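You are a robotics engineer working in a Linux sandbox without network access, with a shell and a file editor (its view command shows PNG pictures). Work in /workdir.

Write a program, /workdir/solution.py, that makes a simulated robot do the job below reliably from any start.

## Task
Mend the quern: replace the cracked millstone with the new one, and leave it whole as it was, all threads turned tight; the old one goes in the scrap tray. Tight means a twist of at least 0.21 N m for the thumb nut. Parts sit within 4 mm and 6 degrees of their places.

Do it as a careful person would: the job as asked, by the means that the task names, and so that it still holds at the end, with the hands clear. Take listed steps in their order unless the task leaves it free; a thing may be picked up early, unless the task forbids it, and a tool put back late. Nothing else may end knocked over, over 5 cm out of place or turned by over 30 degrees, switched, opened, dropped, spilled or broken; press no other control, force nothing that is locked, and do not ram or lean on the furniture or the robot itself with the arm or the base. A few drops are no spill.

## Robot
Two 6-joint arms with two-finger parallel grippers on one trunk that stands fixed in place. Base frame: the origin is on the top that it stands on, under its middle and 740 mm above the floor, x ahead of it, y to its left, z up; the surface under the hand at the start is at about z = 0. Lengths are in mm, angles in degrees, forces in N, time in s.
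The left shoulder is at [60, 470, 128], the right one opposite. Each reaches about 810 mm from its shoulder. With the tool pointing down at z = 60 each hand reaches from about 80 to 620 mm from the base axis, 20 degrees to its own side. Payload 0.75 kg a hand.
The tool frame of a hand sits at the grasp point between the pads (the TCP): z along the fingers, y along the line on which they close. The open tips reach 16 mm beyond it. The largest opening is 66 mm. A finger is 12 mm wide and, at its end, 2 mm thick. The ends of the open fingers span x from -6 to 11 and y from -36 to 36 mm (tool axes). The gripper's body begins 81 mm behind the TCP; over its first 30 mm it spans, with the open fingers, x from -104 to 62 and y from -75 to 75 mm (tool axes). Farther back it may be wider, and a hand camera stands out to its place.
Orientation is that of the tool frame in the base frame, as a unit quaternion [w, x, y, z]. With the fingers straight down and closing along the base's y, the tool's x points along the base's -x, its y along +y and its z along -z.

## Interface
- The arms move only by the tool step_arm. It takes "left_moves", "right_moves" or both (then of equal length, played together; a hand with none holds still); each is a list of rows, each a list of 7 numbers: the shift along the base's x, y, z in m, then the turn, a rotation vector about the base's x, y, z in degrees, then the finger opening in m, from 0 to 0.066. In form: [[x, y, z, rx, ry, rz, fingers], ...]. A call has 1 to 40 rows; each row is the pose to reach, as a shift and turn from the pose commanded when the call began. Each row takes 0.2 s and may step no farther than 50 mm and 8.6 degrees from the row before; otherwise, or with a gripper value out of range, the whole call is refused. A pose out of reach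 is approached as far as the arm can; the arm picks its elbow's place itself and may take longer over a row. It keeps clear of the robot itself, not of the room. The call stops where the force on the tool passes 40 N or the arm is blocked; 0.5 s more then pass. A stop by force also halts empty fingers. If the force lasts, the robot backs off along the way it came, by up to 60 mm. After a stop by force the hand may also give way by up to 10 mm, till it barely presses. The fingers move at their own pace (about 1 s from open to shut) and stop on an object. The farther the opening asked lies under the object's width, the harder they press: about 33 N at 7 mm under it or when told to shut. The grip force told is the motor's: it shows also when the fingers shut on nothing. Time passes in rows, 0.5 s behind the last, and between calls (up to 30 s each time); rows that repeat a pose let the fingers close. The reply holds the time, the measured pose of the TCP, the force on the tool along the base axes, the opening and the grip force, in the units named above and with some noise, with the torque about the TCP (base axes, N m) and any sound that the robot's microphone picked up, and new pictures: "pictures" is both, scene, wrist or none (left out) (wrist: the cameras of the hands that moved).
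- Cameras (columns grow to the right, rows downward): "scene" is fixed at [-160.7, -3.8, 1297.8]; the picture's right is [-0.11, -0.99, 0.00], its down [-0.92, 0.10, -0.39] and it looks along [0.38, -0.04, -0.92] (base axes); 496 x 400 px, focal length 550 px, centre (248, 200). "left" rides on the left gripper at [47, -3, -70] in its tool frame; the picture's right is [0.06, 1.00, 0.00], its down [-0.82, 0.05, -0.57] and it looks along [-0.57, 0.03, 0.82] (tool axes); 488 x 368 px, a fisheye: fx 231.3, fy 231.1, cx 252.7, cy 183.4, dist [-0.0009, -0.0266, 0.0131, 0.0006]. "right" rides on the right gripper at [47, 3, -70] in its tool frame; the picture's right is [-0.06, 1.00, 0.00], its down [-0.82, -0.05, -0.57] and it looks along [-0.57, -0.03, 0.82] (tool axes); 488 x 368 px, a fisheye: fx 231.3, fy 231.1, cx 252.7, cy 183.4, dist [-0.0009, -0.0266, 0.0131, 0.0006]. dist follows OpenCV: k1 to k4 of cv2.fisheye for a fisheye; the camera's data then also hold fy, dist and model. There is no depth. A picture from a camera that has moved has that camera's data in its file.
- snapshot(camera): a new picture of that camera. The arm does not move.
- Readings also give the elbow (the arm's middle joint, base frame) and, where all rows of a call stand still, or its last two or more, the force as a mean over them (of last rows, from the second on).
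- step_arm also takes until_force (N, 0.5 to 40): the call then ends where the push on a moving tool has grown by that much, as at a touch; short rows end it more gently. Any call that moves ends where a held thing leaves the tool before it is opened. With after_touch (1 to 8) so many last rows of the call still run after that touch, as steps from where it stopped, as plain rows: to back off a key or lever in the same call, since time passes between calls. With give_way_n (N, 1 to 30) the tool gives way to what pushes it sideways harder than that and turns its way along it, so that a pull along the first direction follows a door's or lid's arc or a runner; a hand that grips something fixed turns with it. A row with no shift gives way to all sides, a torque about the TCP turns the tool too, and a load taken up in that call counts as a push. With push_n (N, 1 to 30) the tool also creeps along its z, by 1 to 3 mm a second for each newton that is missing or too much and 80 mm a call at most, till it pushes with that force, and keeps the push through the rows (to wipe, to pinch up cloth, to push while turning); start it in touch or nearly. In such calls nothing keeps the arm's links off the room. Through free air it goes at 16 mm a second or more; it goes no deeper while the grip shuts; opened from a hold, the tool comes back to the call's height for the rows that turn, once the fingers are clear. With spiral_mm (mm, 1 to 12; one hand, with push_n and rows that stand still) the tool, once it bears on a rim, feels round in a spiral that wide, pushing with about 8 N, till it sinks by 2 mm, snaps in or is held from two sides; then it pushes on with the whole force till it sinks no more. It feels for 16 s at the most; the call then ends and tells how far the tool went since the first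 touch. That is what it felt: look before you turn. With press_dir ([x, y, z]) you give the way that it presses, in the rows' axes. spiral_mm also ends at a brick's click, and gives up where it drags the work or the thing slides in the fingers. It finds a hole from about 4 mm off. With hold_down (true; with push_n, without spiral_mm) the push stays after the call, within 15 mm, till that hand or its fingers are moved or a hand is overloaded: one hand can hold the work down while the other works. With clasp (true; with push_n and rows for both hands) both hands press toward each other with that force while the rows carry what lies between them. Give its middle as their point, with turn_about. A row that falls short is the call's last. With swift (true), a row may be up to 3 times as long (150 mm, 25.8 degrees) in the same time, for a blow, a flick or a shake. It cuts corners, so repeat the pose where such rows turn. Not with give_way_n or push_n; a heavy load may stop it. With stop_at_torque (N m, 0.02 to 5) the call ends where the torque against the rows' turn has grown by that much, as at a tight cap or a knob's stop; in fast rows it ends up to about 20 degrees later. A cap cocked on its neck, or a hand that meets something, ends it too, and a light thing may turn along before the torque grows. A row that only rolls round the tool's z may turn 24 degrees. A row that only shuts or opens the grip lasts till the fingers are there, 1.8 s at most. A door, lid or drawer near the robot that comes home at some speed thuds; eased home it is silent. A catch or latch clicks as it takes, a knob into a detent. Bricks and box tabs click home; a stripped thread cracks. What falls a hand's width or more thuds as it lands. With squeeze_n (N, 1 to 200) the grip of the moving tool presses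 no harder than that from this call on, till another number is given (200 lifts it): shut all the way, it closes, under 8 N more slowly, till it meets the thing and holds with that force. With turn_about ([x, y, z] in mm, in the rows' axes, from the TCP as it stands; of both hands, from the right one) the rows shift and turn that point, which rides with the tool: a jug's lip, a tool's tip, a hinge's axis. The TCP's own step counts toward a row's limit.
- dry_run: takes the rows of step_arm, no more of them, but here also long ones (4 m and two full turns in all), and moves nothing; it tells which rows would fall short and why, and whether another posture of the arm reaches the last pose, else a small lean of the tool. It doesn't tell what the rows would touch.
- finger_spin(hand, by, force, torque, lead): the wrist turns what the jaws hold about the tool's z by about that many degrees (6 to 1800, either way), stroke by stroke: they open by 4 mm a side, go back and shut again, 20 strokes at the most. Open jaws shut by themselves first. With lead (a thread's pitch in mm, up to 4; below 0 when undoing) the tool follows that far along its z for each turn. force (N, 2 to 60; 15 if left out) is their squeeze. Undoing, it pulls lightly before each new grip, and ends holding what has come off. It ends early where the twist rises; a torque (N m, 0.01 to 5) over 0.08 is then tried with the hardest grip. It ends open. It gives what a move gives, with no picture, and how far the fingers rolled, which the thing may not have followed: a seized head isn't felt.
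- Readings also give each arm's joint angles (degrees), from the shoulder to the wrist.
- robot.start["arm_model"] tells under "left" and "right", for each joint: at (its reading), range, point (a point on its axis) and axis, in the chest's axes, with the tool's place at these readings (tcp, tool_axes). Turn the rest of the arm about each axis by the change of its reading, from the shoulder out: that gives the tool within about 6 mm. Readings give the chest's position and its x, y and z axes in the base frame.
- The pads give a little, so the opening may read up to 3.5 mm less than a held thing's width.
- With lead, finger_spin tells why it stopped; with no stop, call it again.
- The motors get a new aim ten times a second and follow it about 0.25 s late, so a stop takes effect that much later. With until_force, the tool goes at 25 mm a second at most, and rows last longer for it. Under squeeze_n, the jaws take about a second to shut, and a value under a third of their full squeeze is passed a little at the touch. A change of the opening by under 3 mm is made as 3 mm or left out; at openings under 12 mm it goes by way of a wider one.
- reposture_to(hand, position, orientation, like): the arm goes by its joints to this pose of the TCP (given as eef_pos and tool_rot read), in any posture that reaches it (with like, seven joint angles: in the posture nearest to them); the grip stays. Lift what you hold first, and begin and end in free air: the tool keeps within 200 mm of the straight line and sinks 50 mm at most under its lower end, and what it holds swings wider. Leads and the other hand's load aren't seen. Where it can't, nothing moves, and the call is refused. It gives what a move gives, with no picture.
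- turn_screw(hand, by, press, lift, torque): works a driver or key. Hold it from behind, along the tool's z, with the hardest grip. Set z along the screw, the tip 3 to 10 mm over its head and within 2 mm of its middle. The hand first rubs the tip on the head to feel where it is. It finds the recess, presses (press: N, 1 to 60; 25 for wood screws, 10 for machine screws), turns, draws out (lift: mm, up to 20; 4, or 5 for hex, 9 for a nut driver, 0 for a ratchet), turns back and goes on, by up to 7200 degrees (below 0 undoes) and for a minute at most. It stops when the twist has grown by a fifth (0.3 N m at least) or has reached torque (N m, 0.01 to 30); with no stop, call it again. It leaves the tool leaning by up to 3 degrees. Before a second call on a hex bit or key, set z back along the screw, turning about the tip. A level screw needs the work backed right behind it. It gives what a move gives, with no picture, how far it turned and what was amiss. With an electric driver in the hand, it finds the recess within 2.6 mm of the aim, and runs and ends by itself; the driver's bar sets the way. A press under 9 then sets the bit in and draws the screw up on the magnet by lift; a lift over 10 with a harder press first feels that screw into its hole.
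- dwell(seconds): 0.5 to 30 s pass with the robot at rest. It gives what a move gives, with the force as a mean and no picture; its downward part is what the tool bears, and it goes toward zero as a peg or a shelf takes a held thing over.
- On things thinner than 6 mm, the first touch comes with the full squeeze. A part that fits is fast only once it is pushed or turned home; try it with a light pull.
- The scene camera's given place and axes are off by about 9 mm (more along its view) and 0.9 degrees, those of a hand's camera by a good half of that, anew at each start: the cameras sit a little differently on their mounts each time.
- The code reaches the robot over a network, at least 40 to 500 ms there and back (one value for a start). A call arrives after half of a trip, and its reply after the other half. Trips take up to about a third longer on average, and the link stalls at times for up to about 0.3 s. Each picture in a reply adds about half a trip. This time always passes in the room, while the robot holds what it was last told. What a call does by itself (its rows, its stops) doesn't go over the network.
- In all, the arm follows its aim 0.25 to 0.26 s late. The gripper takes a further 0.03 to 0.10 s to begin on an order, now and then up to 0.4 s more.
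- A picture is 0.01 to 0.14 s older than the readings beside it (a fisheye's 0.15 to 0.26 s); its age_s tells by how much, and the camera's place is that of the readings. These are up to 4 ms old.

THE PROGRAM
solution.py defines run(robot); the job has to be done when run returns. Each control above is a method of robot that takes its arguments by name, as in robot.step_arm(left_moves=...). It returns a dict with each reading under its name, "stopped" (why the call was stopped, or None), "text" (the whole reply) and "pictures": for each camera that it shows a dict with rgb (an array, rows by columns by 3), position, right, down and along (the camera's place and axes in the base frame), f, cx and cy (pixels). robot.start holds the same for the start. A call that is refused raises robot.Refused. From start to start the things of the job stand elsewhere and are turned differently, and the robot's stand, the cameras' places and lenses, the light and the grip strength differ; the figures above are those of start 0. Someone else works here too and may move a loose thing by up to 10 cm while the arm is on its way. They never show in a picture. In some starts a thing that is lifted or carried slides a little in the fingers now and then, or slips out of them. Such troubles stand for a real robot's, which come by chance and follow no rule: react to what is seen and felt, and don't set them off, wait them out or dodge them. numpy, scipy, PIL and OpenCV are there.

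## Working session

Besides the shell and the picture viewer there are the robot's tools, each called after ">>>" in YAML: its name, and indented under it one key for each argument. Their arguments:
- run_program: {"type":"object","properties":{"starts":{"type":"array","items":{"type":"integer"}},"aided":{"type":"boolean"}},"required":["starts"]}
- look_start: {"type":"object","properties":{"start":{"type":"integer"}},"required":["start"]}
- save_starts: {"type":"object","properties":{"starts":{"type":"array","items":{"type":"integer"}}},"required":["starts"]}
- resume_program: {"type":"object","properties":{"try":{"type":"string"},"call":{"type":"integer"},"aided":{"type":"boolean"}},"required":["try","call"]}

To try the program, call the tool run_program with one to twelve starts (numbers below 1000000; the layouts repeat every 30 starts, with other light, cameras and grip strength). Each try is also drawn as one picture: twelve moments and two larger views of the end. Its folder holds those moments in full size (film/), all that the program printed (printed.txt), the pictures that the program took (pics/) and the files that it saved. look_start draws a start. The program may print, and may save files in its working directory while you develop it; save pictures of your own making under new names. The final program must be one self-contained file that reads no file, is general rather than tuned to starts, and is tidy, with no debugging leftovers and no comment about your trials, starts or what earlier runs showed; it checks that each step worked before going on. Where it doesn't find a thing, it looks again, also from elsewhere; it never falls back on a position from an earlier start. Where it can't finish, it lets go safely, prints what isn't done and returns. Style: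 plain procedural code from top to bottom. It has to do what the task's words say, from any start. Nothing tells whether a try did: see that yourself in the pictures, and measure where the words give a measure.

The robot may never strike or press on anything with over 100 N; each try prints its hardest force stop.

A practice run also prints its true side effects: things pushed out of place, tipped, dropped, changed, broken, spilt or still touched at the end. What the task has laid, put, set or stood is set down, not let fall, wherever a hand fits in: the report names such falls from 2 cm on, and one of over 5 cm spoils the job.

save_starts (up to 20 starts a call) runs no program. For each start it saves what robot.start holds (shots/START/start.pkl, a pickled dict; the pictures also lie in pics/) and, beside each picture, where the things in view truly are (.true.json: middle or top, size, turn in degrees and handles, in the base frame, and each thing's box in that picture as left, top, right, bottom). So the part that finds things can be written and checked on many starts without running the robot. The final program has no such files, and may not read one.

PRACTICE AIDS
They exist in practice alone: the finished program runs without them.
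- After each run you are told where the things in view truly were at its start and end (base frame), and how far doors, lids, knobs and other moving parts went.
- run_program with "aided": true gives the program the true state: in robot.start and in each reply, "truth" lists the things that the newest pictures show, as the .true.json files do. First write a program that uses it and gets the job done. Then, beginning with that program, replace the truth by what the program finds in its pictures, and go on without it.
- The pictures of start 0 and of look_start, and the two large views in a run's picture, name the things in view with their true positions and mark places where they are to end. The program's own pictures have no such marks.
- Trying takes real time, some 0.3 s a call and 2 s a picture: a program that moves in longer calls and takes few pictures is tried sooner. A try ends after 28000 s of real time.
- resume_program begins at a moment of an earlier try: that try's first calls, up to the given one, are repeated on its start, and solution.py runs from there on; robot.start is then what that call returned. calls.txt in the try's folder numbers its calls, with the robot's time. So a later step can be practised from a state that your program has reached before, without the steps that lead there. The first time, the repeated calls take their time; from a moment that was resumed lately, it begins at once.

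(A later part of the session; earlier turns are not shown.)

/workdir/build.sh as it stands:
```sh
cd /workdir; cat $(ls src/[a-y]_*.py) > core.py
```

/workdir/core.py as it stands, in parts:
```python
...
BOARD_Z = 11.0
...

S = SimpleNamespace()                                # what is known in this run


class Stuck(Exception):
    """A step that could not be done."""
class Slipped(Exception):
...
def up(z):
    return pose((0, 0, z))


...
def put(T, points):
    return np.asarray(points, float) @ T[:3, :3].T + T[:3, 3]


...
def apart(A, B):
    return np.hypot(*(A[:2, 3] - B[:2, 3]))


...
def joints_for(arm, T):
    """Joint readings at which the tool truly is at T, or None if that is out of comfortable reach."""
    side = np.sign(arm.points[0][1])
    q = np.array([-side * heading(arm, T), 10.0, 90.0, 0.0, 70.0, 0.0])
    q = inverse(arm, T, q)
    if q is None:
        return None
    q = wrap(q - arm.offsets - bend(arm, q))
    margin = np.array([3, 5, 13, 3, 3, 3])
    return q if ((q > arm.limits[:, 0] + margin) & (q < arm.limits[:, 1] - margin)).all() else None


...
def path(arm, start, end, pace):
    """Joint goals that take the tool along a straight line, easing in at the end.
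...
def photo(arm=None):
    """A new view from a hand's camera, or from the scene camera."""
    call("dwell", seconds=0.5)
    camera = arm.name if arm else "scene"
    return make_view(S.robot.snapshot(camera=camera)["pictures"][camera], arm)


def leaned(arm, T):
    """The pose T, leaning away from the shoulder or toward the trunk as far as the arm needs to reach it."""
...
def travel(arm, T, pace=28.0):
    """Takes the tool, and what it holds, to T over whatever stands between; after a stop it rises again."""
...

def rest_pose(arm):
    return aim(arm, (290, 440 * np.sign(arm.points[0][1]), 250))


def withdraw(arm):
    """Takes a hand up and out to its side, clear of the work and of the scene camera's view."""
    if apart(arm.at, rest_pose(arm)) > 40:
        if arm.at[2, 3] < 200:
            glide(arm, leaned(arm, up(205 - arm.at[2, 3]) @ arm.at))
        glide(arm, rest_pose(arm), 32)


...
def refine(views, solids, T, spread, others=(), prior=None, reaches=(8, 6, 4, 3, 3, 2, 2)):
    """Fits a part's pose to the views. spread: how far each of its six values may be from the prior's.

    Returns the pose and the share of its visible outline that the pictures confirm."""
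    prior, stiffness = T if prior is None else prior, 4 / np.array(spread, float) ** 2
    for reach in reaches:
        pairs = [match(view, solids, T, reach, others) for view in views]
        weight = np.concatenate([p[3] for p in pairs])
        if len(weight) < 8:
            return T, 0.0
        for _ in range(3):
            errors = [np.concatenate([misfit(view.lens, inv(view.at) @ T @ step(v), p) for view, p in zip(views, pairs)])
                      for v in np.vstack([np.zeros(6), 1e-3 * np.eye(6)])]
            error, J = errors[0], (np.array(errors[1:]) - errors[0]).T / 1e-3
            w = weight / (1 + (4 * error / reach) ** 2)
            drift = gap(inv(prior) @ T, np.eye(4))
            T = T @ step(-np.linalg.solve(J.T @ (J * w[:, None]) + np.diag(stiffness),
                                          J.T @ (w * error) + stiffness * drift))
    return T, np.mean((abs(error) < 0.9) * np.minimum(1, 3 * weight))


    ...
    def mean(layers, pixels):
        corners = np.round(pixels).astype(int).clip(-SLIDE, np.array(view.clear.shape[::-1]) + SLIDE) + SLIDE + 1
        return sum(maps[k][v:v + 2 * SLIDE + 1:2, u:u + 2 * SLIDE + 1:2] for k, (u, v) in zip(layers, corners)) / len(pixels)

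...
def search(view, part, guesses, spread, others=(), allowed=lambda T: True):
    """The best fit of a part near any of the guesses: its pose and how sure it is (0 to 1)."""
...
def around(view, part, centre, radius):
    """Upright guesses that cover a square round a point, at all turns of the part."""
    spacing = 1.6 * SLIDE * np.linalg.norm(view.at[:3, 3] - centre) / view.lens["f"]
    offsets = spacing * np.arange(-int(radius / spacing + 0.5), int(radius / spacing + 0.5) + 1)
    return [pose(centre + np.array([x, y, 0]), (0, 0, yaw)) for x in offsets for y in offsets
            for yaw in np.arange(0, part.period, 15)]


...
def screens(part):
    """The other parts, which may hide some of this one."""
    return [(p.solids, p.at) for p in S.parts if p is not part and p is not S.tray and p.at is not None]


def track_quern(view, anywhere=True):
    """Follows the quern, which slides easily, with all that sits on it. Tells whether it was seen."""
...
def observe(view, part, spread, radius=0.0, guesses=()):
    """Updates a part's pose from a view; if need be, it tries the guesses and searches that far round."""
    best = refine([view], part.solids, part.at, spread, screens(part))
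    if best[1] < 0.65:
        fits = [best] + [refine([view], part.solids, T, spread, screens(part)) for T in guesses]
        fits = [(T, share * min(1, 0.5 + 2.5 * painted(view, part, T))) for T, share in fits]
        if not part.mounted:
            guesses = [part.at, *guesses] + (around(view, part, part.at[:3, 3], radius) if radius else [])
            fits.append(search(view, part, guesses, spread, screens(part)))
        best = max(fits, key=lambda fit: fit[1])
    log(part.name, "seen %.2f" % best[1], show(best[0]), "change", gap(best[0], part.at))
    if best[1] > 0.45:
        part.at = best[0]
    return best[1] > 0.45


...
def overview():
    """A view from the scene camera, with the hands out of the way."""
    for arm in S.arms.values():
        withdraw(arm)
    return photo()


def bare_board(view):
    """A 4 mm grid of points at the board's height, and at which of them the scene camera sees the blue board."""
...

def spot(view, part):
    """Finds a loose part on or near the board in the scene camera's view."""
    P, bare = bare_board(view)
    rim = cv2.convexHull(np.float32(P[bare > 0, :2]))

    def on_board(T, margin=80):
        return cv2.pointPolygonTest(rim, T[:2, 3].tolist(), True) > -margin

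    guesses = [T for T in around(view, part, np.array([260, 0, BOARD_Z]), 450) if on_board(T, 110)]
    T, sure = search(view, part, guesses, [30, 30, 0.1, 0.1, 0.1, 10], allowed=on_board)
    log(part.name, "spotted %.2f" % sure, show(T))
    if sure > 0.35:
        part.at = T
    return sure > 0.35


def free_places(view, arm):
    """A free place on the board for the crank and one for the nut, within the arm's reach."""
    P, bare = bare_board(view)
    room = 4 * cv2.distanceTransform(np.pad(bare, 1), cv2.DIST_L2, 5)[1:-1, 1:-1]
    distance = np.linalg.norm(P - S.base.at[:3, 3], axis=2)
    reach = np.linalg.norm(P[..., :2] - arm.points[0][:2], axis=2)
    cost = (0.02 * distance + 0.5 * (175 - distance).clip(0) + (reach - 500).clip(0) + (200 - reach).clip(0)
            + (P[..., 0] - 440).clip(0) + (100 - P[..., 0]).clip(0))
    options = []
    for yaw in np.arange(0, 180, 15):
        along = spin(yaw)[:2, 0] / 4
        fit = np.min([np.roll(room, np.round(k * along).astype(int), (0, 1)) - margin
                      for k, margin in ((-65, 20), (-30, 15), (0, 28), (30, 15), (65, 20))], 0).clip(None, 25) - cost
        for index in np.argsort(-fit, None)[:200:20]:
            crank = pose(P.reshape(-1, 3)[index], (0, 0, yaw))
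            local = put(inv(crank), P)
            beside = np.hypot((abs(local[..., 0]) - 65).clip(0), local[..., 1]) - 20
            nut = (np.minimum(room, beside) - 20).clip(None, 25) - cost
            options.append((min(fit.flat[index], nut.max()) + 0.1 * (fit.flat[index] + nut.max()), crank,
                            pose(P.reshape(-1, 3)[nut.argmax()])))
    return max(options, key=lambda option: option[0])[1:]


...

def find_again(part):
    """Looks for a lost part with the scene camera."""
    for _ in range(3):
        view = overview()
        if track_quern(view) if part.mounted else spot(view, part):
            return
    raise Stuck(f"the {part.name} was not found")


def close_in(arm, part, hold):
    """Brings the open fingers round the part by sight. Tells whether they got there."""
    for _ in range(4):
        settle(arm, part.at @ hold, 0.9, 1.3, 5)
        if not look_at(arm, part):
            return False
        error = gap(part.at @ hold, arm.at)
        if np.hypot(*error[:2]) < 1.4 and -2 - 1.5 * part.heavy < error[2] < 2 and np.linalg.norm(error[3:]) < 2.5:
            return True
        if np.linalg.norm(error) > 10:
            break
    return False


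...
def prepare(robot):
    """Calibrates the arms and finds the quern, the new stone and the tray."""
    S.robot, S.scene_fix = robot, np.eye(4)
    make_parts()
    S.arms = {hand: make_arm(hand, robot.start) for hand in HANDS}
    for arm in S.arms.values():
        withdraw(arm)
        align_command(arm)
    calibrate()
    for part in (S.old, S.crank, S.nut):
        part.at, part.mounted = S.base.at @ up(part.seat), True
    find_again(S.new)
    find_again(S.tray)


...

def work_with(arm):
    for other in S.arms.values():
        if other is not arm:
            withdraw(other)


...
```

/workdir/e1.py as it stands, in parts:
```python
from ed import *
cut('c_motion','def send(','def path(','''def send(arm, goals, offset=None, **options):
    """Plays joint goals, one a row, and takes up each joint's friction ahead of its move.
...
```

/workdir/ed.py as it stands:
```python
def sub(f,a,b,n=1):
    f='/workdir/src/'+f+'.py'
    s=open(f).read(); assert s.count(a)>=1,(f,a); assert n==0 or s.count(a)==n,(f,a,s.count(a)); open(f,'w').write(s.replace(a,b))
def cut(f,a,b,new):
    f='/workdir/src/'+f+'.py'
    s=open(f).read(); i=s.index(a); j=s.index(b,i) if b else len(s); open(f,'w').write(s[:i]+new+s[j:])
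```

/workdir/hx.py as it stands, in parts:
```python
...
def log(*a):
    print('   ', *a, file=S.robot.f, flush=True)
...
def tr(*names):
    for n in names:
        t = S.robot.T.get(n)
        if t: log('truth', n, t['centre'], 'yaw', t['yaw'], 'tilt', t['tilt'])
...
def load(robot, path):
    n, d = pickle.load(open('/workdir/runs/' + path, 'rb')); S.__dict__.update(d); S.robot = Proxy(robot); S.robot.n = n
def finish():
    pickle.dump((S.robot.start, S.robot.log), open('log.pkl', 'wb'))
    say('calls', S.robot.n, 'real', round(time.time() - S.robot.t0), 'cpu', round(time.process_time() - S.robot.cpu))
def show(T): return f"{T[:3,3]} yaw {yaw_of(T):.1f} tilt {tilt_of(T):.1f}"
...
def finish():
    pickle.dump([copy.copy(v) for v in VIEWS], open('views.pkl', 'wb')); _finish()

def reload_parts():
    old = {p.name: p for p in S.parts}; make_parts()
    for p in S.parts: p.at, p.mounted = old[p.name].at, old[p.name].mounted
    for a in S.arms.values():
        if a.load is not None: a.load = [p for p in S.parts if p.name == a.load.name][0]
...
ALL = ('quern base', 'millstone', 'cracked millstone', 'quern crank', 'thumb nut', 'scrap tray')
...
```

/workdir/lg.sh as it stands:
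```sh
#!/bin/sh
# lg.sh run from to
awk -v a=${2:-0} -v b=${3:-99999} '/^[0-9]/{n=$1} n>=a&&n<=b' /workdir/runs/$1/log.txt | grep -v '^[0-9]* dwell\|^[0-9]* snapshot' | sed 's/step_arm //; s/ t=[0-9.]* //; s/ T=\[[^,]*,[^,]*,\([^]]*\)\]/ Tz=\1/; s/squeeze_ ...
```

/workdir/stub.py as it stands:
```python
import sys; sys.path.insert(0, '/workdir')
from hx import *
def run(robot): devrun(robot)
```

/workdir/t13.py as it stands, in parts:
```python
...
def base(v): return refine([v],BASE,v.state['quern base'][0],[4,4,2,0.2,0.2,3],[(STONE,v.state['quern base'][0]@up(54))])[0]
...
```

```bash
cd /workdir && cat > e3.py <<'E'
from ed import *
cut('c_motion','def rest_pose(','def withdraw(','''def rest_pose(arm):
    """A pose beside the board; the farther to that side the scene camera stands, the farther out."""
    side, eye = np.sign(arm.points[0][1]), S.robot.start["pictures"]["scene"]["position"] if False else S.eye
    out = np.clip(480 + (side * eye[1] - 400) * 480 / eye[2], 440, 620)
    return aim(arm, (290 - 0.3 * (out - 440), side * out, 250))


''')
sub('c_motion','''side, eye = np.sign(arm.points[0][1]), S.robot.start["pictures"]["scene"]["position"] if False else S.eye
    out = np.clip(480 + (side * eye[1] - 400) * 480 / eye[2], 440, 620)''','''side = np.sign(arm.points[0][1])
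    out = np.clip(480 + (side * S.eye[1] - 400) * 480 / S.eye[2], 440, 620)''')
sub('h_job','''    S.robot, S.scene_fix = robot, np.eye(4)
''','''    S.robot, S.scene_fix, S.eye = robot, np.eye(4), robot.start["pictures"]["scene"]["position"]
''')
cut('f_parts','def spot(','def free_places(','''def beside_quern(T):
    return apart(T, S.base.at) > 90 or T[2, 3] > S.base.at[2, 3] + 20


def spot(view, part):
    """Finds a loose part in a view from high up: from the scene camera on or near the board, or before a hand."""
    if view.arm is None:
        P, bare = bare_board(view)
        centre, radius, margin, rim = (260, 0), 450, 80, cv2.convexHull(np.float32(P[bare > 0, :2]))
    else:
        centre, radius, margin = put(view.arm.at, (-110, 0, 0))[:2], 200, 0
        rim = np.float32([(40, -520), (520, -520), (520, 520), (40, 520)])

    def possible(T, slack=0):
        return cv2.pointPolygonTest(rim, T[:2, 3].tolist(), True) > -margin - slack and (slack > 0 or beside_quern(T))

    guesses = [T for T in around(view, part, np.array([*centre, BOARD_Z]), radius) if possible(T, 30)]
    T, sure = search(view, part, guesses, [30, 30, 0.1, 0.1, 0.1, 10], allowed=possible)
    log(part.name, "spotted %.2f" % sure, show(T))
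    if sure > 0.48:
        part.at = T
    return sure > 0.48


''')
sub('f_parts','''fits.append(search(view, part, guesses, spread, screens(part)))''','''fits.append(search(view, part, guesses, spread, screens(part), beside_quern))''')
cut('g_hands','def find_again(','def close_in(','''def lookouts():
    """Views of the work, one after another: from the scene camera, and from each hand at several places."""
    yield overview()
    for arm in S.arms.values():
        for x, y in LOOKOUTS:
            travel(arm, leaned(arm, aim(arm, (x, y * np.sign(arm.points[0][1]), 250))))
            yield photo(arm)
        yield overview()


def find_again(part):
    """Looks all round for a lost part."""
    for view in lookouts():
        if track_quern(view) if part.mounted else spot(view, part):
            return
    raise Stuck(f"the {part.name} was not found")


''')
sub('a_head','''
S = SimpleNamespace()''','''LOOKOUTS = [(250, 330), (170, 250), (330, 170), (220, 110)]     # where a hand looks for a lost part: x and y to its side

S = SimpleNamespace()''')
sub('h_job','''    work_with(arm)
    for _ in range(6):''','''    for _ in range(10):''')
E
grep -n "work_with\|find_again\|overview()" src/*.py
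```

```text
src/f_parts.py:100:def overview():
src/g_hands.py:93:def find_again(part):
src/g_hands.py:96:        view = overview()
src/g_hands.py:136:            find_again(part)
src/g_hands.py:264:            track_quern(overview())
src/g_hands.py:339:                find_again(S.nut)
src/g_hands.py:350:            find_again(S.nut)
src/h_job.py:14:    find_again(S.new)
src/h_job.py:15:    find_again(S.tray)
src/h_job.py:22:def work_with(arm):
src/h_job.py:40:            find_again(part)
src/h_job.py:54:    work_with(arm)
src/h_job.py:81:        place = free_places(overview(), arm)[part is S.nut]
src/h_job.py:104:            find_again(S.tray)
src/h_job.py:114:    S.crank_place, nut_place = free_places(overview(), arm)
```

```bash
cd /workdir && export OMP_NUM_THREADS=1 && python3 - <<'E'
s=open('e3.py').read()
i=s.index("def spot(view, part):"); j=s.index("    log(part.name, \"spotted")
s=s[:i]+'''def spot(view, part):
    """Finds a loose part within the arms' reach in a view from high up."""
    def in_reach(T, slack=0):
        return 70 - slack < T[0, 3] < 520 + slack and abs(T[1, 3]) < 480 + slack

    centre, radius = ((290, 0), 450) if view.arm is None else (put(view.arm.at, (-110, 0, 0))[:2], 200)
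    guesses = [T for T in around(view, part, np.array([*centre, BOARD_Z]), radius) if in_reach(T, 50)]
    T, sure = search(view, part, guesses, [30, 30, 0.1, 0.1, 0.1, 10], allowed=lambda T: in_reach(T) and beside_quern(T))
'''+s[j:]
s=s.replace('''spot(view, part):
            return
    raise''','''spot(view, part):
            return view.arm and withdraw(view.arm)
    raise''')
s=s.replace("""'''    for _ in range(10):''')""","""'''    work_with(arm)
    for _ in range(10):''')""")
open('e3.py','w').write(s)
E
python3 e3.py && python3 - <<'E'
from ed import *
sub('g_hands','''        if track_quern(view) if part.mounted else spot(view, part):
            return view.arm and withdraw(view.arm)
''','''        if track_quern(view) if part.mounted else spot(view, part):
            if view.arm is not None:
                withdraw(view.arm)
            return
''')
E
sh build.sh; cat > sc2.py <<'E'
from hx import *
import glob,re,multiprocessing as mp
L=[]
core.log=lambda *a:L.append(a[1])
def one(r):
    try:
        n,d=pickle.load(open(f'runs/{r}/ck_0.pkl','rb')); V=pickle.load(open(f'runs/{r}/views.pkl','rb'))
    except Exception as e: return r+' none'
    S.__dict__.update(d); reload_parts()
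    v=[v for v in V if v.arm is None and v.n<=n][-1]; t0=time.time()
    o=r
    for p in (S.new,S.tray):
        old=p.at.copy(); spot(v,p); o+=f" | {p.name[:5]} {L[-1][8:]} {p.at[:2,3]-old[:2,3]}"
    # hand views from the calibration
    for v in [v for v in V if v.arm is not None and v.n<=n and v.arm.name=='left'][:0]:
        pass
    return o+f' {time.time()-t0:.1f}s'
if __name__=='__main__':
    with mp.Pool(3) as p:
        for o in p.imap(one,sorted(x[5:] for x in glob.glob('runs/0[23][14581]_*'))): print(o)
E
python3 sc2.py
```

```text
021_start10 | new m 0.77 [-0.  0.] | scrap 0.79 [ 0. -0.] 1.9s
021_start11 | new m 0.88 [-0.  0.] | scrap 0.81 [0. 0.] 1.3s
021_start14 | new m 0.61 [-0.2 -0.1] | scrap 0.76 [-0.  0.] 1.8s
021_start18 | new m 0.66 [ 0. -0.] | scrap 0.85 [-0. -0.] 1.5s
021_start35 | new m 0.81 [0.4 0.1] | scrap 0.73 [-0. -0.] 1.5s
021_start4 | new m 0.58 [0.1 0. ] | scrap 0.92 [0. 0.] 1.4s
024_start18 none
025_start18 none
028_start14 | new m 0.61 [-0.2 -0. ] | scrap 0.76 [0. 0.] 1.2s
028_start15 | new m 0.78 [-0. -0.] | scrap 0.66 [0. 0.] 1.2s
028_start18 | new m 0.67 [0.  0.1] | scrap 0.86 [-0.  0.] 1.4s
028_start4 | new m 0.56 [-0.1 -0. ] | scrap 0.91 [0. 0.] 1.8s
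031_start35 | new m 0.81 [-0.2 -0. ] | scrap 0.73 [0. 0.] 1.9s
031_start36 | new m 0.74 [-0.  -0.2] | scrap 0.70 [-0. -0.] 1.6s
031_start37 | new m 0.77 [0. 0.] | scrap 0.69 [0. 0.] 1.4s
031_start42 | new m 0.82 [0. 0.] | scrap 0.70 [-0. -0.] 1.9s
031_start43 | new m 0.76 [0.  0.4] | scrap 0.83 [-0.1  0. ] 1.4s
031_start49 | new m 0.77 [-0.   0.1] | scrap 0.54 [ 0.  -0.1] 1.5s
034_start30 | new m 0.85 [ 0. -0.] | scrap 0.88 [ 0. -0.] 1.8s
034_start31 | new m 0.81 [ 0. -0.] | scrap 0.74 [-0.  0.] 1.4s
034_start38 | new m 0.80 [-0.  -0.1] | scrap 0.80 [-0. -0.] 1.7s
034_start47 | new m 0.81 [-0.   0.2] | scrap 0.81 [0. 0.] 1.0s
035_start32 | new m 0.38 [0. 0.] | scrap 0.82 [-1.   0.1] 2.4s
035_start33 | new m 0.77 [-0.  0.] | scrap 0.87 [-0.  0.] 1.8s
035_start39 | new m 0.82 [0. 0.] | scrap 0.74 [-0.  0.] 1.5s
035_start40 | new m 0.74 [0.4 0.2] | scrap 0.66 [-0.  0.] 1.6s
035_start41 | new m 0.79 [ 0. -0.] | scrap 0.65 [ 0.8 -0. ] 1.8s
035_start46 | new m 0.75 [-0. -0.] | scrap 0.75 [ 0. -0.] 1.5s
```

```bash
cd /workdir && grep CHECKPOINT runs/028_start4/printed.txt runs/028_start14/printed.txt | head; cat > solution.py <<'E'
import sys; sys.path.insert(0, '/workdir')
from hx import *
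import json
def run(robot):
    t = {x['name']: x for x in robot.start['truth']}
    y = t['quern base']['centre']
    r = '035_start32' if abs(y[0]-306)<3 else '028_start4'
    try:
        load(robot, r + '/ck_0.pkl'); reload_parts()
        S.eye = json.load(open(f'/workdir/runs/{r}/pics/000_scene.json'))['position']
        for v in lookouts():
            log('view', None if v.arm is None else (v.arm.name, v.arm.at[:3, 3]))
            for p in (S.new, S.tray):
                spot(v, p)
        tr(*ALL)
    finally:
        finish()
E
```

```text
runs/028_start4/printed.txt:CHECKPOINT 0 78
runs/028_start4/printed.txt:CHECKPOINT 1 185
runs/028_start4/printed.txt:CHECKPOINT 2 220
runs/028_start14/printed.txt:CHECKPOINT 0 74
runs/028_start14/printed.txt:CHECKPOINT 1 195
runs/028_start14/printed.txt:CHECKPOINT 2 249
```

>>> resume_program:
  try: "035_start32"
  call: 72
  aided: true

```text
start 32: the program ran to its end; ended at 234 s after 34 calls; force stops 0; side effects: none; picture: runs/036_start32/film.png
truly, at the start (base frame, mm): quern base middle [306.0, 53.0, 75.0], turned -107.0 degrees; millstone middle [319.0, 292.0, 40.0], turned -125.0 degrees; quern crank middle [308.0, 60.0, 140.0], turned -107.0 degrees; thumb nut middle [309.0, 62.0, 130.0], turned -107.0 degrees; cracked millstone middle [309.0, 62.0, 94.0], turned -107.0 degrees; scrap top [251.0, -140.0, 15.0], turned -94.0 degrees; quern board middle [335.0, 47.0, 6.0], turned -94.0 degrees; scrap tray middle [251.0, -140.0, 22.0], turned -94.0 degrees; quern leaflet middle [631.0, -14.0, 133.0], turned -90.0 degrees
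truly, at the end (base frame, mm): quern base middle [306.0, 53.0, 75.0], turned -107.0 degrees; millstone middle [319.0, 292.0, 40.0], turned -125.0 degrees; quern crank middle [308.0, 60.0, 140.0], turned -107.0 degrees; thumb nut middle [309.0, 62.0, 130.0], turned -107.0 degrees; cracked millstone middle [309.0, 62.0, 94.0], turned -107.0 degrees; scrap top [251.0, -140.0, 15.0], turned -94.0 degrees; scrap tray middle [251.0, -140.0, 22.0], turned -94.0 degrees
calls 106 real 79 cpu 15
```

>>> resume_program:
  try: "028_start4"
  call: 78
  aided: true

```text
start 4: the program ran to its end; ended at 218 s after 32 calls; force stops 0; side effects: none; picture: runs/037_start4/film.png
truly, at the start (base frame, mm): quern base middle [360.0, 40.0, 75.0], turned -85.0 degrees; millstone middle [164.0, 147.0, 39.0], turned -139.0 degrees; quern crank middle [360.0, 47.0, 140.0], turned -85.0 degrees; thumb nut middle [359.0, 49.0, 130.0], turned -85.0 degrees; cracked millstone middle [359.0, 49.0, 94.0], turned -85.0 degrees; scrap top [265.0, -178.0, 15.0], turned -89.0 degrees; scrap tray middle [265.0, -178.0, 22.0], turned -89.0 degrees; quern board middle [331.0, 16.0, 6.0], turned -89.0 degrees; quern leaflet middle [654.0, 7.0, 133.0], turned -86.0 degrees
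truly, at the end (base frame, mm): quern base middle [360.0, 40.0, 75.0], turned -85.0 degrees; millstone middle [164.0, 147.0, 39.0], turned -139.0 degrees; quern crank middle [360.0, 47.0, 140.0], turned -85.0 degrees; thumb nut middle [359.0, 49.0, 130.0], turned -85.0 degrees; cracked millstone middle [359.0, 49.0, 94.0], turned -85.0 degrees; scrap top [265.0, -178.0, 15.0], turned -89.0 degrees; scrap tray middle [265.0, -178.0, 22.0], turned -89.0 degrees
calls 110 real 70 cpu 12
```

```bash
cd /workdir && for r in 036_start32 037_start4; do sh lg.sh $r 0 999 150 | grep -v rows=; done
```

```text
 view None
 new millstone spotted 0.58 [316.5 297.4 11. ] yaw -2.5 tilt 0.0
 scrap tray spotted 0.74 [ 248.8 -149.6 11. ] yaw -3.4 tilt 0.0
 view ('left', array([249. , 329.3, 250.4]))
 new millstone spotted 0.79 [317.1 291.8 11. ] yaw -3.2 tilt 0.0
 scrap tray spotted 0.47 [126.6 250.7 11. ] yaw -3.7 tilt 0.0
 view ('left', array([171. , 247.7, 250. ]))
 new millstone spotted 0.80 [316.9 291.1 11. ] yaw 48.4 tilt 0.0
 scrap tray spotted 0.54 [ 249.6 -140.8 11. ] yaw -3.5 tilt 0.0
 view ('left', array([330.3, 167. , 247.2]))
 new millstone spotted 0.75 [316.6 290.9 11. ] yaw 57.8 tilt 0.0
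 scrap tray spotted 0.51 [165.5 95.4 11. ] yaw 72.9 tilt 0.0
 view ('left', array([220.8, 107.4, 249.4]))
 new millstone spotted 0.33 [ 290.7 -140.5 11. ] yaw 73.9 tilt 0.0
 scrap tray spotted 0.74 [ 250. -142.1 11. ] yaw -3.4 tilt 0.0
 view None
 new millstone spotted 0.59 [316.5 297.4 11. ] yaw -2.5 tilt 0.0
 scrap tray spotted 0.74 [ 248.8 -149.6 11. ] yaw -3.3 tilt 0.0
 view ('right', array([ 247.4, -331.6, 246.7]))
 new millstone spotted 0.34 [ 195.1 -201.8 11. ] yaw 96.5 tilt 0.0
 scrap tray spotted 0.86 [ 252. -149.7 11. ] yaw -4.3 tilt 0.0
 view ('right', array([ 170. , -250.5, 249.7]))
 new millstone spotted 0.28 [ 229.3 -168.5 11. ] yaw 46.7 tilt 0.0
 scrap tray spotted 0.78 [ 251.3 -140.7 11. ] yaw -3.9 tilt 0.0
 view ('right', array([ 328. , -163.4, 247.9]))
 new millstone spotted 0.23 [210.1 -93.3 11. ] yaw 44.1 tilt 0.0
 scrap tray spotted 0.93 [ 252.8 -140.3 11. ] yaw -3.9 tilt 0.0
 view ('right', array([ 222.5, -111. , 254.4]))
 new millstone spotted 0.60 [316.5 287.1 11. ] yaw -1.9 tilt 0.0
 scrap tray spotted 0.94 [ 251.1 -139.9 11. ] yaw -3.7 tilt 0.0
 view None
 new millstone spotted 0.59 [316.5 297.4 11. ] yaw -2.4 tilt 0.0
 scrap tray spotted 0.74 [ 248.8 -149.6 11. ] yaw -3.4 tilt 0.0
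 truth quern base [306.0, 53.0, 75.0] yaw -107.0 tilt 0
 truth millstone [319.0, 292.0, 40.0] yaw -125.0 tilt 0
 truth cracked millstone [309.0, 62.0, 94.0] yaw -107.0 tilt 0
 truth quern crank [308.0, 60.0, 140.0] yaw -107.0 tilt 0
 truth thumb nut [309.0, 62.0, 130.0] yaw -107.0 tilt 0
 truth scrap tray [251.0, -140.0, 22.0] yaw -94.0 tilt 0
 calls 106 real 79 cpu 15
 view None
 new millstone spotted 0.57 [171.5 145.4 11. ] yaw 102.2 tilt 0.0
 scrap tray spotted 0.92 [ 268.1 -171.7 11. ] yaw 1.1 tilt 0.0
 view ('left', array([249.8, 329.7, 248.5]))
 new millstone spotted 0.43 [163.5 145.9 11. ] yaw 91.2 tilt 0.0
 scrap tray spotted 0.51 [268. 355.7 11. ] yaw 1.1 tilt 0.0
 view ('left', array([169.2, 249.8, 248.3]))
 new millstone spotted 0.41 [163.6 145.3 11. ] yaw 91.7 tilt 0.0
 scrap tray spotted 0.69 [ 260.4 -178.6 11. ] yaw 1.2 tilt 0.0
 view ('left', array([331.4, 168.1, 247.2]))
 new millstone spotted 0.41 [174.8 149.7 11. ] yaw 47.4 tilt 0.0
 scrap tray spotted 0.30 [ 483.2 -130.3 11. ] yaw 14.9 tilt 0.0
 view ('left', array([219.4, 109.3, 251.5]))
 new millstone spotted 0.53 [165.1 145.4 11. ] yaw 101.6 tilt 0.0
 scrap tray spotted 0.72 [ 261.8 -179.5 11. ] yaw 0.9 tilt 0.0
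 view None
 new millstone spotted 0.57 [171.7 145.5 11. ] yaw 97.8 tilt 0.0
 scrap tray spotted 0.92 [ 268.1 -171.7 11. ] yaw 1.1 tilt 0.0
 view ('right', array([ 248.5, -331.1, 251.3]))
 new millstone spotted 0.27 [ 244.4 -209.9 11. ] yaw 78.7 tilt 0.0
 scrap tray spotted 0.87 [ 263.4 -185.1 11. ] yaw 0.7 tilt 0.0
 view ('right', array([ 171.1, -250.2, 248.7]))
 new millstone spotted 0.44 [163.6 146. 11. ] yaw 90.6 tilt 0.0
 scrap tray spotted 0.57 [ 263.3 -176.4 11. ] yaw 0.9 tilt 0.0
 view ('right', array([ 330., -168., 247.]))
 new millstone spotted 0.17 [ 226.1 -155. 11. ] yaw 59.6 tilt 0.0
 scrap tray spotted 0.94 [ 264.1 -176.9 11. ] yaw 0.7 tilt 0.0
 view ('right', array([ 220.7, -108.8, 252.9]))
 new millstone spotted 0.45 [164.7 148.3 11. ] yaw 108.3 tilt 0.0
 scrap tray spotted 0.93 [ 263.7 -175.5 11. ] yaw 1.0 tilt 0.0
 view None
 new millstone spotted 0.57 [171.5 145.4 11. ] yaw 101.8 tilt 0.0
 scrap tray spotted 0.92 [ 268.1 -171.7 11. ] yaw 1.1 tilt 0.0
 truth quern base [360.0, 40.0, 75.0] yaw -85.0 tilt 0
 truth millstone [164.0, 147.0, 39.0] yaw -139.0 tilt 13
 truth cracked millstone [359.0, 49.0, 94.0] yaw -85.0 tilt 0
 truth quern crank [360.0, 47.0, 140.0] yaw -85.0 tilt 0
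 truth thumb nut [359.0, 49.0, 130.0] yaw -85.0 tilt 0
 truth scrap tray [265.0, -178.0, 22.0] yaw -89.0 tilt 0
 calls 110 real 70 cpu 12
```

```bash
cd /workdir && python3 - <<'E'
from ed import *
sub('f_parts','''    if sure > 0.48:
        part.at = T
    return sure > 0.48
''','''    return T, sure
''')
sub('f_parts','''"""Finds a loose part within the arms' reach in a view from high up."""''','''"""The likeliest pose of a loose part within the arms' reach in a view from high up, and how sure it is."""''')
cut('g_hands','def find_again(','def close_in(','''def find_again(part):
    """Looks all round for a lost part, till it is seen well, and takes the best sighting."""
    best = part.at, 0.0
    for view in lookouts():
        sighting = (None, float(track_quern(view))) if part.mounted else spot(view, part)
        best = max(best, sighting, key=lambda fit: fit[1])
        if best[1] > 0.6:
            break
    for arm in S.arms.values():
        withdraw(arm)
    if best[1] < 0.42:
        raise Stuck(f"the {part.name} was not found")
    if not part.mounted:
        part.at = best[0]


''')
sub('d_vision','''    return T, np.mean((abs(error) < 0.9) * np.minimum(1, 3 * weight))''','''    return T, np.sum((abs(error) < 0.9) * np.minimum(1, 3 * weight)) / max(len(weight), 25)''')
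E
sh build.sh; cp stub.py solution.py
```

```text
(no output)
```

>>> run_program:
  starts: [32,64,73,74,78,65,69,71]
  aided: true

```text
start 32: the program crashed; ended at 505 s after 241 calls; force stops 0; side effects: none; picture: runs/038_start32/film.png
truly, at the start (base frame, mm): quern base middle [306.0, 53.0, 75.0], turned -107.0 degrees; millstone middle [319.0, 292.0, 40.0], turned -125.0 degrees; quern crank middle [308.0, 60.0, 140.0], turned -107.0 degrees; thumb nut middle [309.0, 62.0, 130.0], turned -107.0 degrees; cracked millstone middle [309.0, 62.0, 94.0], turned -107.0 degrees; scrap top [251.0, -140.0, 15.0], turned -94.0 degrees; quern board middle [335.0, 47.0, 6.0], turned -94.0 degrees; scrap tray middle [251.0, -140.0, 22.0], turned -94.0 degrees; quern leaflet middle [631.0, -14.0, 133.0], turned -90.0 degrees
truly, at the end (base frame, mm): quern base middle [305.0, 55.0, 75.0], turned -107.0 degrees; millstone middle [319.0, 292.0, 40.0], turned -125.0 degrees; quern crank middle [306.0, 62.0, 140.0], turned -118.0 degrees; thumb nut middle [246.0, 227.0, 18.0], turned 102.0 degrees; cracked millstone middle [307.0, 64.0, 94.0], turned -113.0 degrees; scrap top [251.0, -140.0, 15.0], turned -94.0 degrees; scrap tray middle [251.0, -140.0, 22.0], turned -94.0 degrees
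CHECKPOINT 0 79
CHECKPOINT 1 181
calls 241 real 642 cpu 25
Traceback (most recent call last):
  File "solution.py", line 3, in run
    def run(robot): devrun(robot)
                    ~~~~~~^^^^^^^
  File "/workdir/hx.py", line 88, in devrun
    action(); tr(*ALL); save(str(k + 1))
    ~~~~~~^^
  File "/workdir/core.py", line 1472, in take_off_crank
    park(nearest_arm(S.base), S.crank, S.crank_place)
    ~~~~^^^^^^^^^^^^^^^^^^^^^^^^^^^^^^^^^^^^^^^^^^^^^
  File "/workdir/core.py", line 1441, in park
    shift(arm, part, goal, deliver)
    ~~~~~^^^^^^^^^^^^^^^^^^^^^^^^^^
  File "/workdir/core.py", line 1411, in shift
    if not pick(arm, part, place):
           ~~~~^^^^^^^^^^^^^^^^^^
  File "/workdir/core.py", line 1105, in pick
    raise Stuck(f"the {part.name} could not be gripped")
core.Stuck: the crank could not be gripped

start 64: the program crashed; ended at 459 s after 283 calls; force stops 0; side effects: none; picture: runs/038_start64/film.png
truly, at the start (base frame, mm): quern base middle [360.0, 40.0, 75.0], turned -85.0 degrees; millstone middle [164.0, 147.0, 39.0], turned -139.0 degrees; quern crank middle [360.0, 47.0, 140.0], turned -85.0 degrees; thumb nut middle [359.0, 49.0, 130.0], turned -85.0 degrees; cracked millstone middle [359.0, 49.0, 94.0], turned -85.0 degrees; scrap top [265.0, -178.0, 15.0], turned -89.0 degrees; scrap tray middle [265.0, -178.0, 22.0], turned -89.0 degrees; quern board middle [331.0, 16.0, 6.0], turned -89.0 degrees; quern leaflet middle [654.0, 7.0, 133.0], turned -86.0 degrees
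truly, at the end (base frame, mm): quern base middle [360.0, 40.0, 75.0], turned -85.0 degrees; millstone middle [164.0, 147.0, 38.0], turned -139.0 degrees; quern crank middle [299.0, 227.0, 36.0], turned 0.0 degrees; thumb nut middle [433.0, 211.0, 18.0], turned -155.0 degrees; cracked millstone middle [265.0, -174.0, 44.0], turned -89.0 degrees; scrap top [265.0, -178.0, 15.0], turned -89.0 degrees; quern board middle [331.0, 16.0, 6.0], turned -89.0 degrees; scrap tray middle [265.0, -178.0, 22.0], turned -89.0 degrees
CHECKPOINT 0 75
CHECKPOINT 1 189
CHECKPOINT 2 223
CHECKPOINT 3 274
calls 283 real 676 cpu 33
Traceback (most recent call last):
  File "solution.py", line 3, in run
    def run(robot): devrun(robot)
                    ~~~~~~^^^^^^^
  File "/workdir/hx.py", line 88, in devrun
    action(); tr(*ALL); save(str(k + 1))
    ~~~~~~^^
  File "/workdir/core.py", line 1481, in fit_new_stone
    shift(nearest_arm(S.new), S.new, lambda: seat_of(S.new), mount)
    ~~~~~^^^^^^^^^^^^^^^^^^^^^^^^^^^^^^^^^^^^^^^^^^^^^^^^^^^^^^^^^^
  File "/workdir/core.py", line 1411, in shift
    if not pick(arm, part, place):
           ~~~~^^^^^^^^^^^^^^^^^^
  File "/workdir/core.py", line 1098, in pick
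    glide(arm, up(4) @ part.at @ hold, 8)
    ~~~~~^^^^^^^^^^^^^^^^^^^^^^^^^^^^^^^^
  File "/workdir/core.py", line 280, in glide
    raise Stuck(f"the {arm.name} arm does not reach {np.round(T[:3, 3])}")
core.Stuck: the left arm does not reach [159. 143.  58.]

start 73: the program crashed; ended at 390 s after 225 calls; force stops 0; side effects: none; picture: runs/038_start73/film.png
truly, at the start (base frame, mm): quern base middle [253.0, 71.0, 75.0], turned -83.0 degrees; millstone middle [185.0, 324.0, 40.0], turned 13.0 degrees; quern crank middle [252.0, 79.0, 140.0], turned -83.0 degrees; thumb nut middle [252.0, 81.0, 130.0], turned -83.0 degrees; cracked millstone middle [252.0, 81.0, 94.0], turned -83.0 degrees; scrap top [222.0, -131.0, 15.0], turned -91.0 degrees; quern board middle [297.0, 61.0, 6.0], turned -91.0 degrees; quern leaflet middle [600.0, 62.0, 133.0], turned -93.0 degrees
truly, at the end (base frame, mm): quern base middle [253.0, 71.0, 75.0], turned -83.0 degrees; millstone middle [185.0, 324.0, 40.0], turned 13.0 degrees; quern crank middle [250.0, 80.0, 140.0], turned -168.0 degrees; thumb nut middle [322.0, 265.0, 18.0], turned -143.0 degrees; cracked millstone middle [252.0, 80.0, 94.0], turned -164.0 degrees; scrap top [222.0, -131.0, 15.0], turned -91.0 degrees; scrap tray middle [222.0, -131.0, 22.0], turned -91.0 degrees
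CHECKPOINT 0 70
CHECKPOINT 1 176
calls 225 real 569 cpu 24
Traceback (most recent call last):
  File "solution.py", line 3, in run
    def run(robot): devrun(robot)
                    ~~~~~~^^^^^^^
  File "/workdir/hx.py", line 88, in devrun
    action(); tr(*ALL); save(str(k + 1))
    ~~~~~~^^
  File "/workdir/core.py", line 1472, in take_off_crank
    park(nearest_arm(S.base), S.crank, S.crank_place)
    ~~~~^^^^^^^^^^^^^^^^^^^^^^^^^^^^^^^^^^^^^^^^^^^^^
  File "/workdir/core.py", line 1441, in park
    shift(arm, part, goal, deliver)
    ~~~~~^^^^^^^^^^^^^^^^^^^^^^^^^^
  File "/workdir/core.py", line 1411, in shift
    if not pick(arm, part, place):
           ~~~~^^^^^^^^^^^^^^^^^^
  File "/workdir/core.py", line 1105, in pick
    raise Stuck(f"the {part.name} could not be gripped")
core.Stuck: the crank could not be gripped

start 74: the program crashed; ended at 674 s after 434 calls; force stops 0; side effects: none; picture: runs/038_start74/film.png
truly, at the start (base frame, mm): quern base middle [335.0, 81.0, 75.0], turned -75.0 degrees; millstone middle [117.0, 173.0, 36.0], turned 174.0 degrees; quern crank middle [333.0, 88.0, 140.0], turned -75.0 degrees; thumb nut middle [333.0, 90.0, 130.0], turned -75.0 degrees; cracked millstone middle [333.0, 90.0, 94.0], turned -75.0 degrees; scrap top [272.0, -154.0, 15.0], turned -82.0 degrees; scrap tray middle [272.0, -154.0, 22.0], turned -82.0 degrees; quern board middle [314.0, 47.0, 6.0], turned -82.0 degrees; quern leaflet middle [654.0, 0.0, 133.0], turned -90.0 degrees
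truly, at the end (base frame, mm): quern base middle [335.0, 81.0, 75.0], turned -76.0 degrees; millstone middle [332.0, 91.0, 94.0], turned -75.0 degrees; quern crank middle [350.0, 209.0, 36.0], turned -1.0 degrees; thumb nut middle [386.0, 278.0, 18.0], turned -145.0 degrees; cracked millstone middle [271.0, -154.0, 44.0], turned -68.0 degrees; scrap top [272.0, -154.0, 15.0], turned -82.0 degrees; quern board middle [314.0, 47.0, 6.0], turned -82.0 degrees; quern leaflet middle [654.0, 0.0, 133.0], turned -90.0 degrees; scrap tray middle [272.0, -154.0, 22.0], turned -82.0 degrees
CHECKPOINT 0 73
CHECKPOINT 1 172
CHECKPOINT 2 205
CHECKPOINT 3 292
CHECKPOINT 4 349
The crank slipped out of the fingers; looking for it.
calls 434 real 1029 cpu 47
Traceback (most recent call last):
  File "solution.py", line 3, in run
    def run(robot): devrun(robot)
                    ~~~~~~^^^^^^^
  File "/workdir/hx.py", line 88, in devrun
    action(); tr(*ALL); save(str(k + 1))
    ~~~~~~^^
  File "/workdir/core.py", line 1485, in fit_crank
    shift(nearest_arm(S.base), S.crank, lambda: seat_of(S.crank), mount)
    ~~~~~^^^^^^^^^^^^^^^^^^^^^^^^^^^^^^^^^^^^^^^^^^^^^^^^^^^^^^^^^^^^^^^
  File "/workdir/core.py", line 1411, in shift
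    if not pick(arm, part, place):
           ~~~~^^^^^^^^^^^^^^^^^^
  File "/workdir/core.py", line 1105, in pick
    raise Stuck(f"the {part.name} could not be gripped")
core.Stuck: the crank could not be gripped

start 78: the program ran to its end; ended at 938 s after 537 calls; force stops 0; side effects: none; picture: runs/038_start78/film.png
truly, at the start (base frame, mm): quern base middle [298.0, 70.0, 75.0], turned -103.0 degrees; millstone middle [213.0, 339.0, 36.0], turned -118.0 degrees; quern crank middle [299.0, 78.0, 140.0], turned -103.0 degrees; thumb nut middle [300.0, 80.0, 130.0], turned -103.0 degrees; cracked millstone middle [300.0, 80.0, 94.0], turned -103.0 degrees; scrap top [276.0, -146.0, 15.0], turned -85.0 degrees; quern board middle [330.0, 52.0, 6.0], turned -85.0 degrees
truly, at the end (base frame, mm): quern base middle [296.0, 72.0, 75.0], turned -103.0 degrees; millstone middle [298.0, 82.0, 94.0], turned -103.0 degrees; quern crank middle [297.0, 80.0, 139.0], turned -103.0 degrees; thumb nut middle [298.0, 81.0, 130.0], turned 120.0 degrees; cracked millstone middle [276.0, -146.0, 44.0], turned -145.0 degrees; scrap top [276.0, -145.0, 15.0], turned -85.0 degrees; scrap tray middle [276.0, -145.0, 22.0], turned -85.0 degrees
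CHECKPOINT 0 71
CHECKPOINT 1 183
CHECKPOINT 2 217
CHECKPOINT 3 268
CHECKPOINT 4 326
CHECKPOINT 5 371
CHECKPOINT 6 532
mended
calls 537 real 1331 cpu 34

start 65: the program ran to its end; ended at 828 s after 557 calls; force stops 0; side effects: none; picture: runs/038_start65/film.png
truly, at the start (base frame, mm): quern base middle [355.0, -53.0, 75.0], turned -75.0 degrees; millstone middle [177.0, 177.0, 40.0], turned 9.0 degrees; quern crank middle [354.0, -46.0, 140.0], turned -75.0 degrees; thumb nut middle [353.0, -44.0, 130.0], turned -75.0 degrees; cracked millstone middle [353.0, -44.0, 94.0], turned -75.0 degrees; scrap top [268.0, -263.0, 15.0], turned -88.0 degrees; scrap tray middle [268.0, -263.0, 22.0], turned -88.0 degrees; quern board middle [330.0, -67.0, 6.0], turned -88.0 degrees; quern leaflet middle [666.0, 65.0, 133.0], turned -91.0 degrees
truly, at the end (base frame, mm): quern base middle [353.0, -53.0, 75.0], turned -75.0 degrees; millstone middle [351.0, -44.0, 94.0], turned -76.0 degrees; quern crank middle [351.0, -46.0, 139.0], turned -76.0 degrees; thumb nut middle [351.0, -43.0, 130.0], turned 179.0 degrees; cracked millstone middle [268.0, -263.0, 44.0], turned -87.0 degrees; scrap top [268.0, -263.0, 15.0], turned -88.0 degrees; scrap tray middle [268.0, -263.0, 22.0], turned -88.0 degrees; quern board middle [330.0, -67.0, 6.0], turned -88.0 degrees
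CHECKPOINT 0 76
CHECKPOINT 1 185
CHECKPOINT 2 225
CHECKPOINT 3 273
CHECKPOINT 4 355
CHECKPOINT 5 411
CHECKPOINT 6 552
mended
calls 557 real 1190 cpu 44

start 69: the program ran to its end; ended at 881 s after 540 calls; force stops 0; side effects: none; picture: runs/038_start69/film.png
truly, at the start (base frame, mm): quern base middle [324.0, 20.0, 75.0], turned -82.0 degrees; millstone middle [184.0, 237.0, 40.0], turned 41.0 degrees; quern crank middle [323.0, 27.0, 140.0], turned -82.0 degrees; thumb nut middle [323.0, 29.0, 130.0], turned -82.0 degrees; cracked millstone middle [323.0, 29.0, 94.0], turned -82.0 degrees; scrap top [254.0, -211.0, 15.0], turned -88.0 degrees; scrap tray middle [254.0, -211.0, 22.0], turned -88.0 degrees; quern board middle [316.0, -16.0, 6.0], turned -88.0 degrees; quern leaflet middle [665.0, 66.0, 133.0], turned -89.0 degrees
truly, at the end (base frame, mm): quern base middle [323.0, 19.0, 75.0], turned -82.0 degrees; millstone middle [322.0, 29.0, 94.0], turned -82.0 degrees; quern crank middle [322.0, 27.0, 139.0], turned -82.0 degrees; thumb nut middle [322.0, 28.0, 130.0], turned 157.0 degrees; cracked millstone middle [253.0, -212.0, 44.0], turned 122.0 degrees; scrap top [254.0, -211.0, 15.0], turned -88.0 degrees; scrap tray middle [254.0, -211.0, 22.0], turned -88.0 degrees
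CHECKPOINT 0 73
CHECKPOINT 1 172
CHECKPOINT 2 206
CHECKPOINT 3 254
CHECKPOINT 4 309
The crank slipped out of the fingers; looking for it.
The crank slipped out of the fingers; looking for it.
CHECKPOINT 5 408
CHECKPOINT 6 534
mended
calls 540 real 1274 cpu 36

start 71: the program ran to its end; ended at 834 s after 529 calls; force stops 0; side effects: none; picture: runs/038_start71/film.png
truly, at the start (base frame, mm): quern base middle [288.0, -32.0, 75.0], turned -83.0 degrees; millstone middle [203.0, 223.0, 40.0], turned 103.0 degrees; quern crank middle [287.0, -25.0, 140.0], turned -83.0 degrees; thumb nut middle [287.0, -22.0, 130.0], turned -83.0 degrees; cracked millstone middle [287.0, -22.0, 94.0], turned -83.0 degrees; scrap top [258.0, -212.0, 15.0], turned -90.0 degrees; scrap tray middle [258.0, -212.0, 22.0], turned -90.0 degrees; quern board middle [329.0, -19.0, 6.0], turned -90.0 degrees; quern leaflet middle [656.0, -34.0, 133.0], turned -97.0 degrees
truly, at the end (base frame, mm): quern base middle [286.0, -35.0, 75.0], turned -83.0 degrees; millstone middle [284.0, -25.0, 94.0], turned -84.0 degrees; quern crank middle [284.0, -28.0, 139.0], turned -84.0 degrees; thumb nut middle [285.0, -25.0, 130.0], turned -175.0 degrees; cracked millstone middle [258.0, -212.0, 44.0], turned -105.0 degrees; scrap top [258.0, -212.0, 15.0], turned -90.0 degrees; scrap tray middle [258.0, -212.0, 22.0], turned -90.0 degrees
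CHECKPOINT 0 72
CHECKPOINT 1 171
CHECKPOINT 2 205
CHECKPOINT 3 250
The new millstone slipped out of the fingers; looking for it.
CHECKPOINT 4 321
The crank slipped out of the fingers; looking for it.
CHECKPOINT 5 399
CHECKPOINT 6 524
mended
calls 529 real 1258 cpu 33
```

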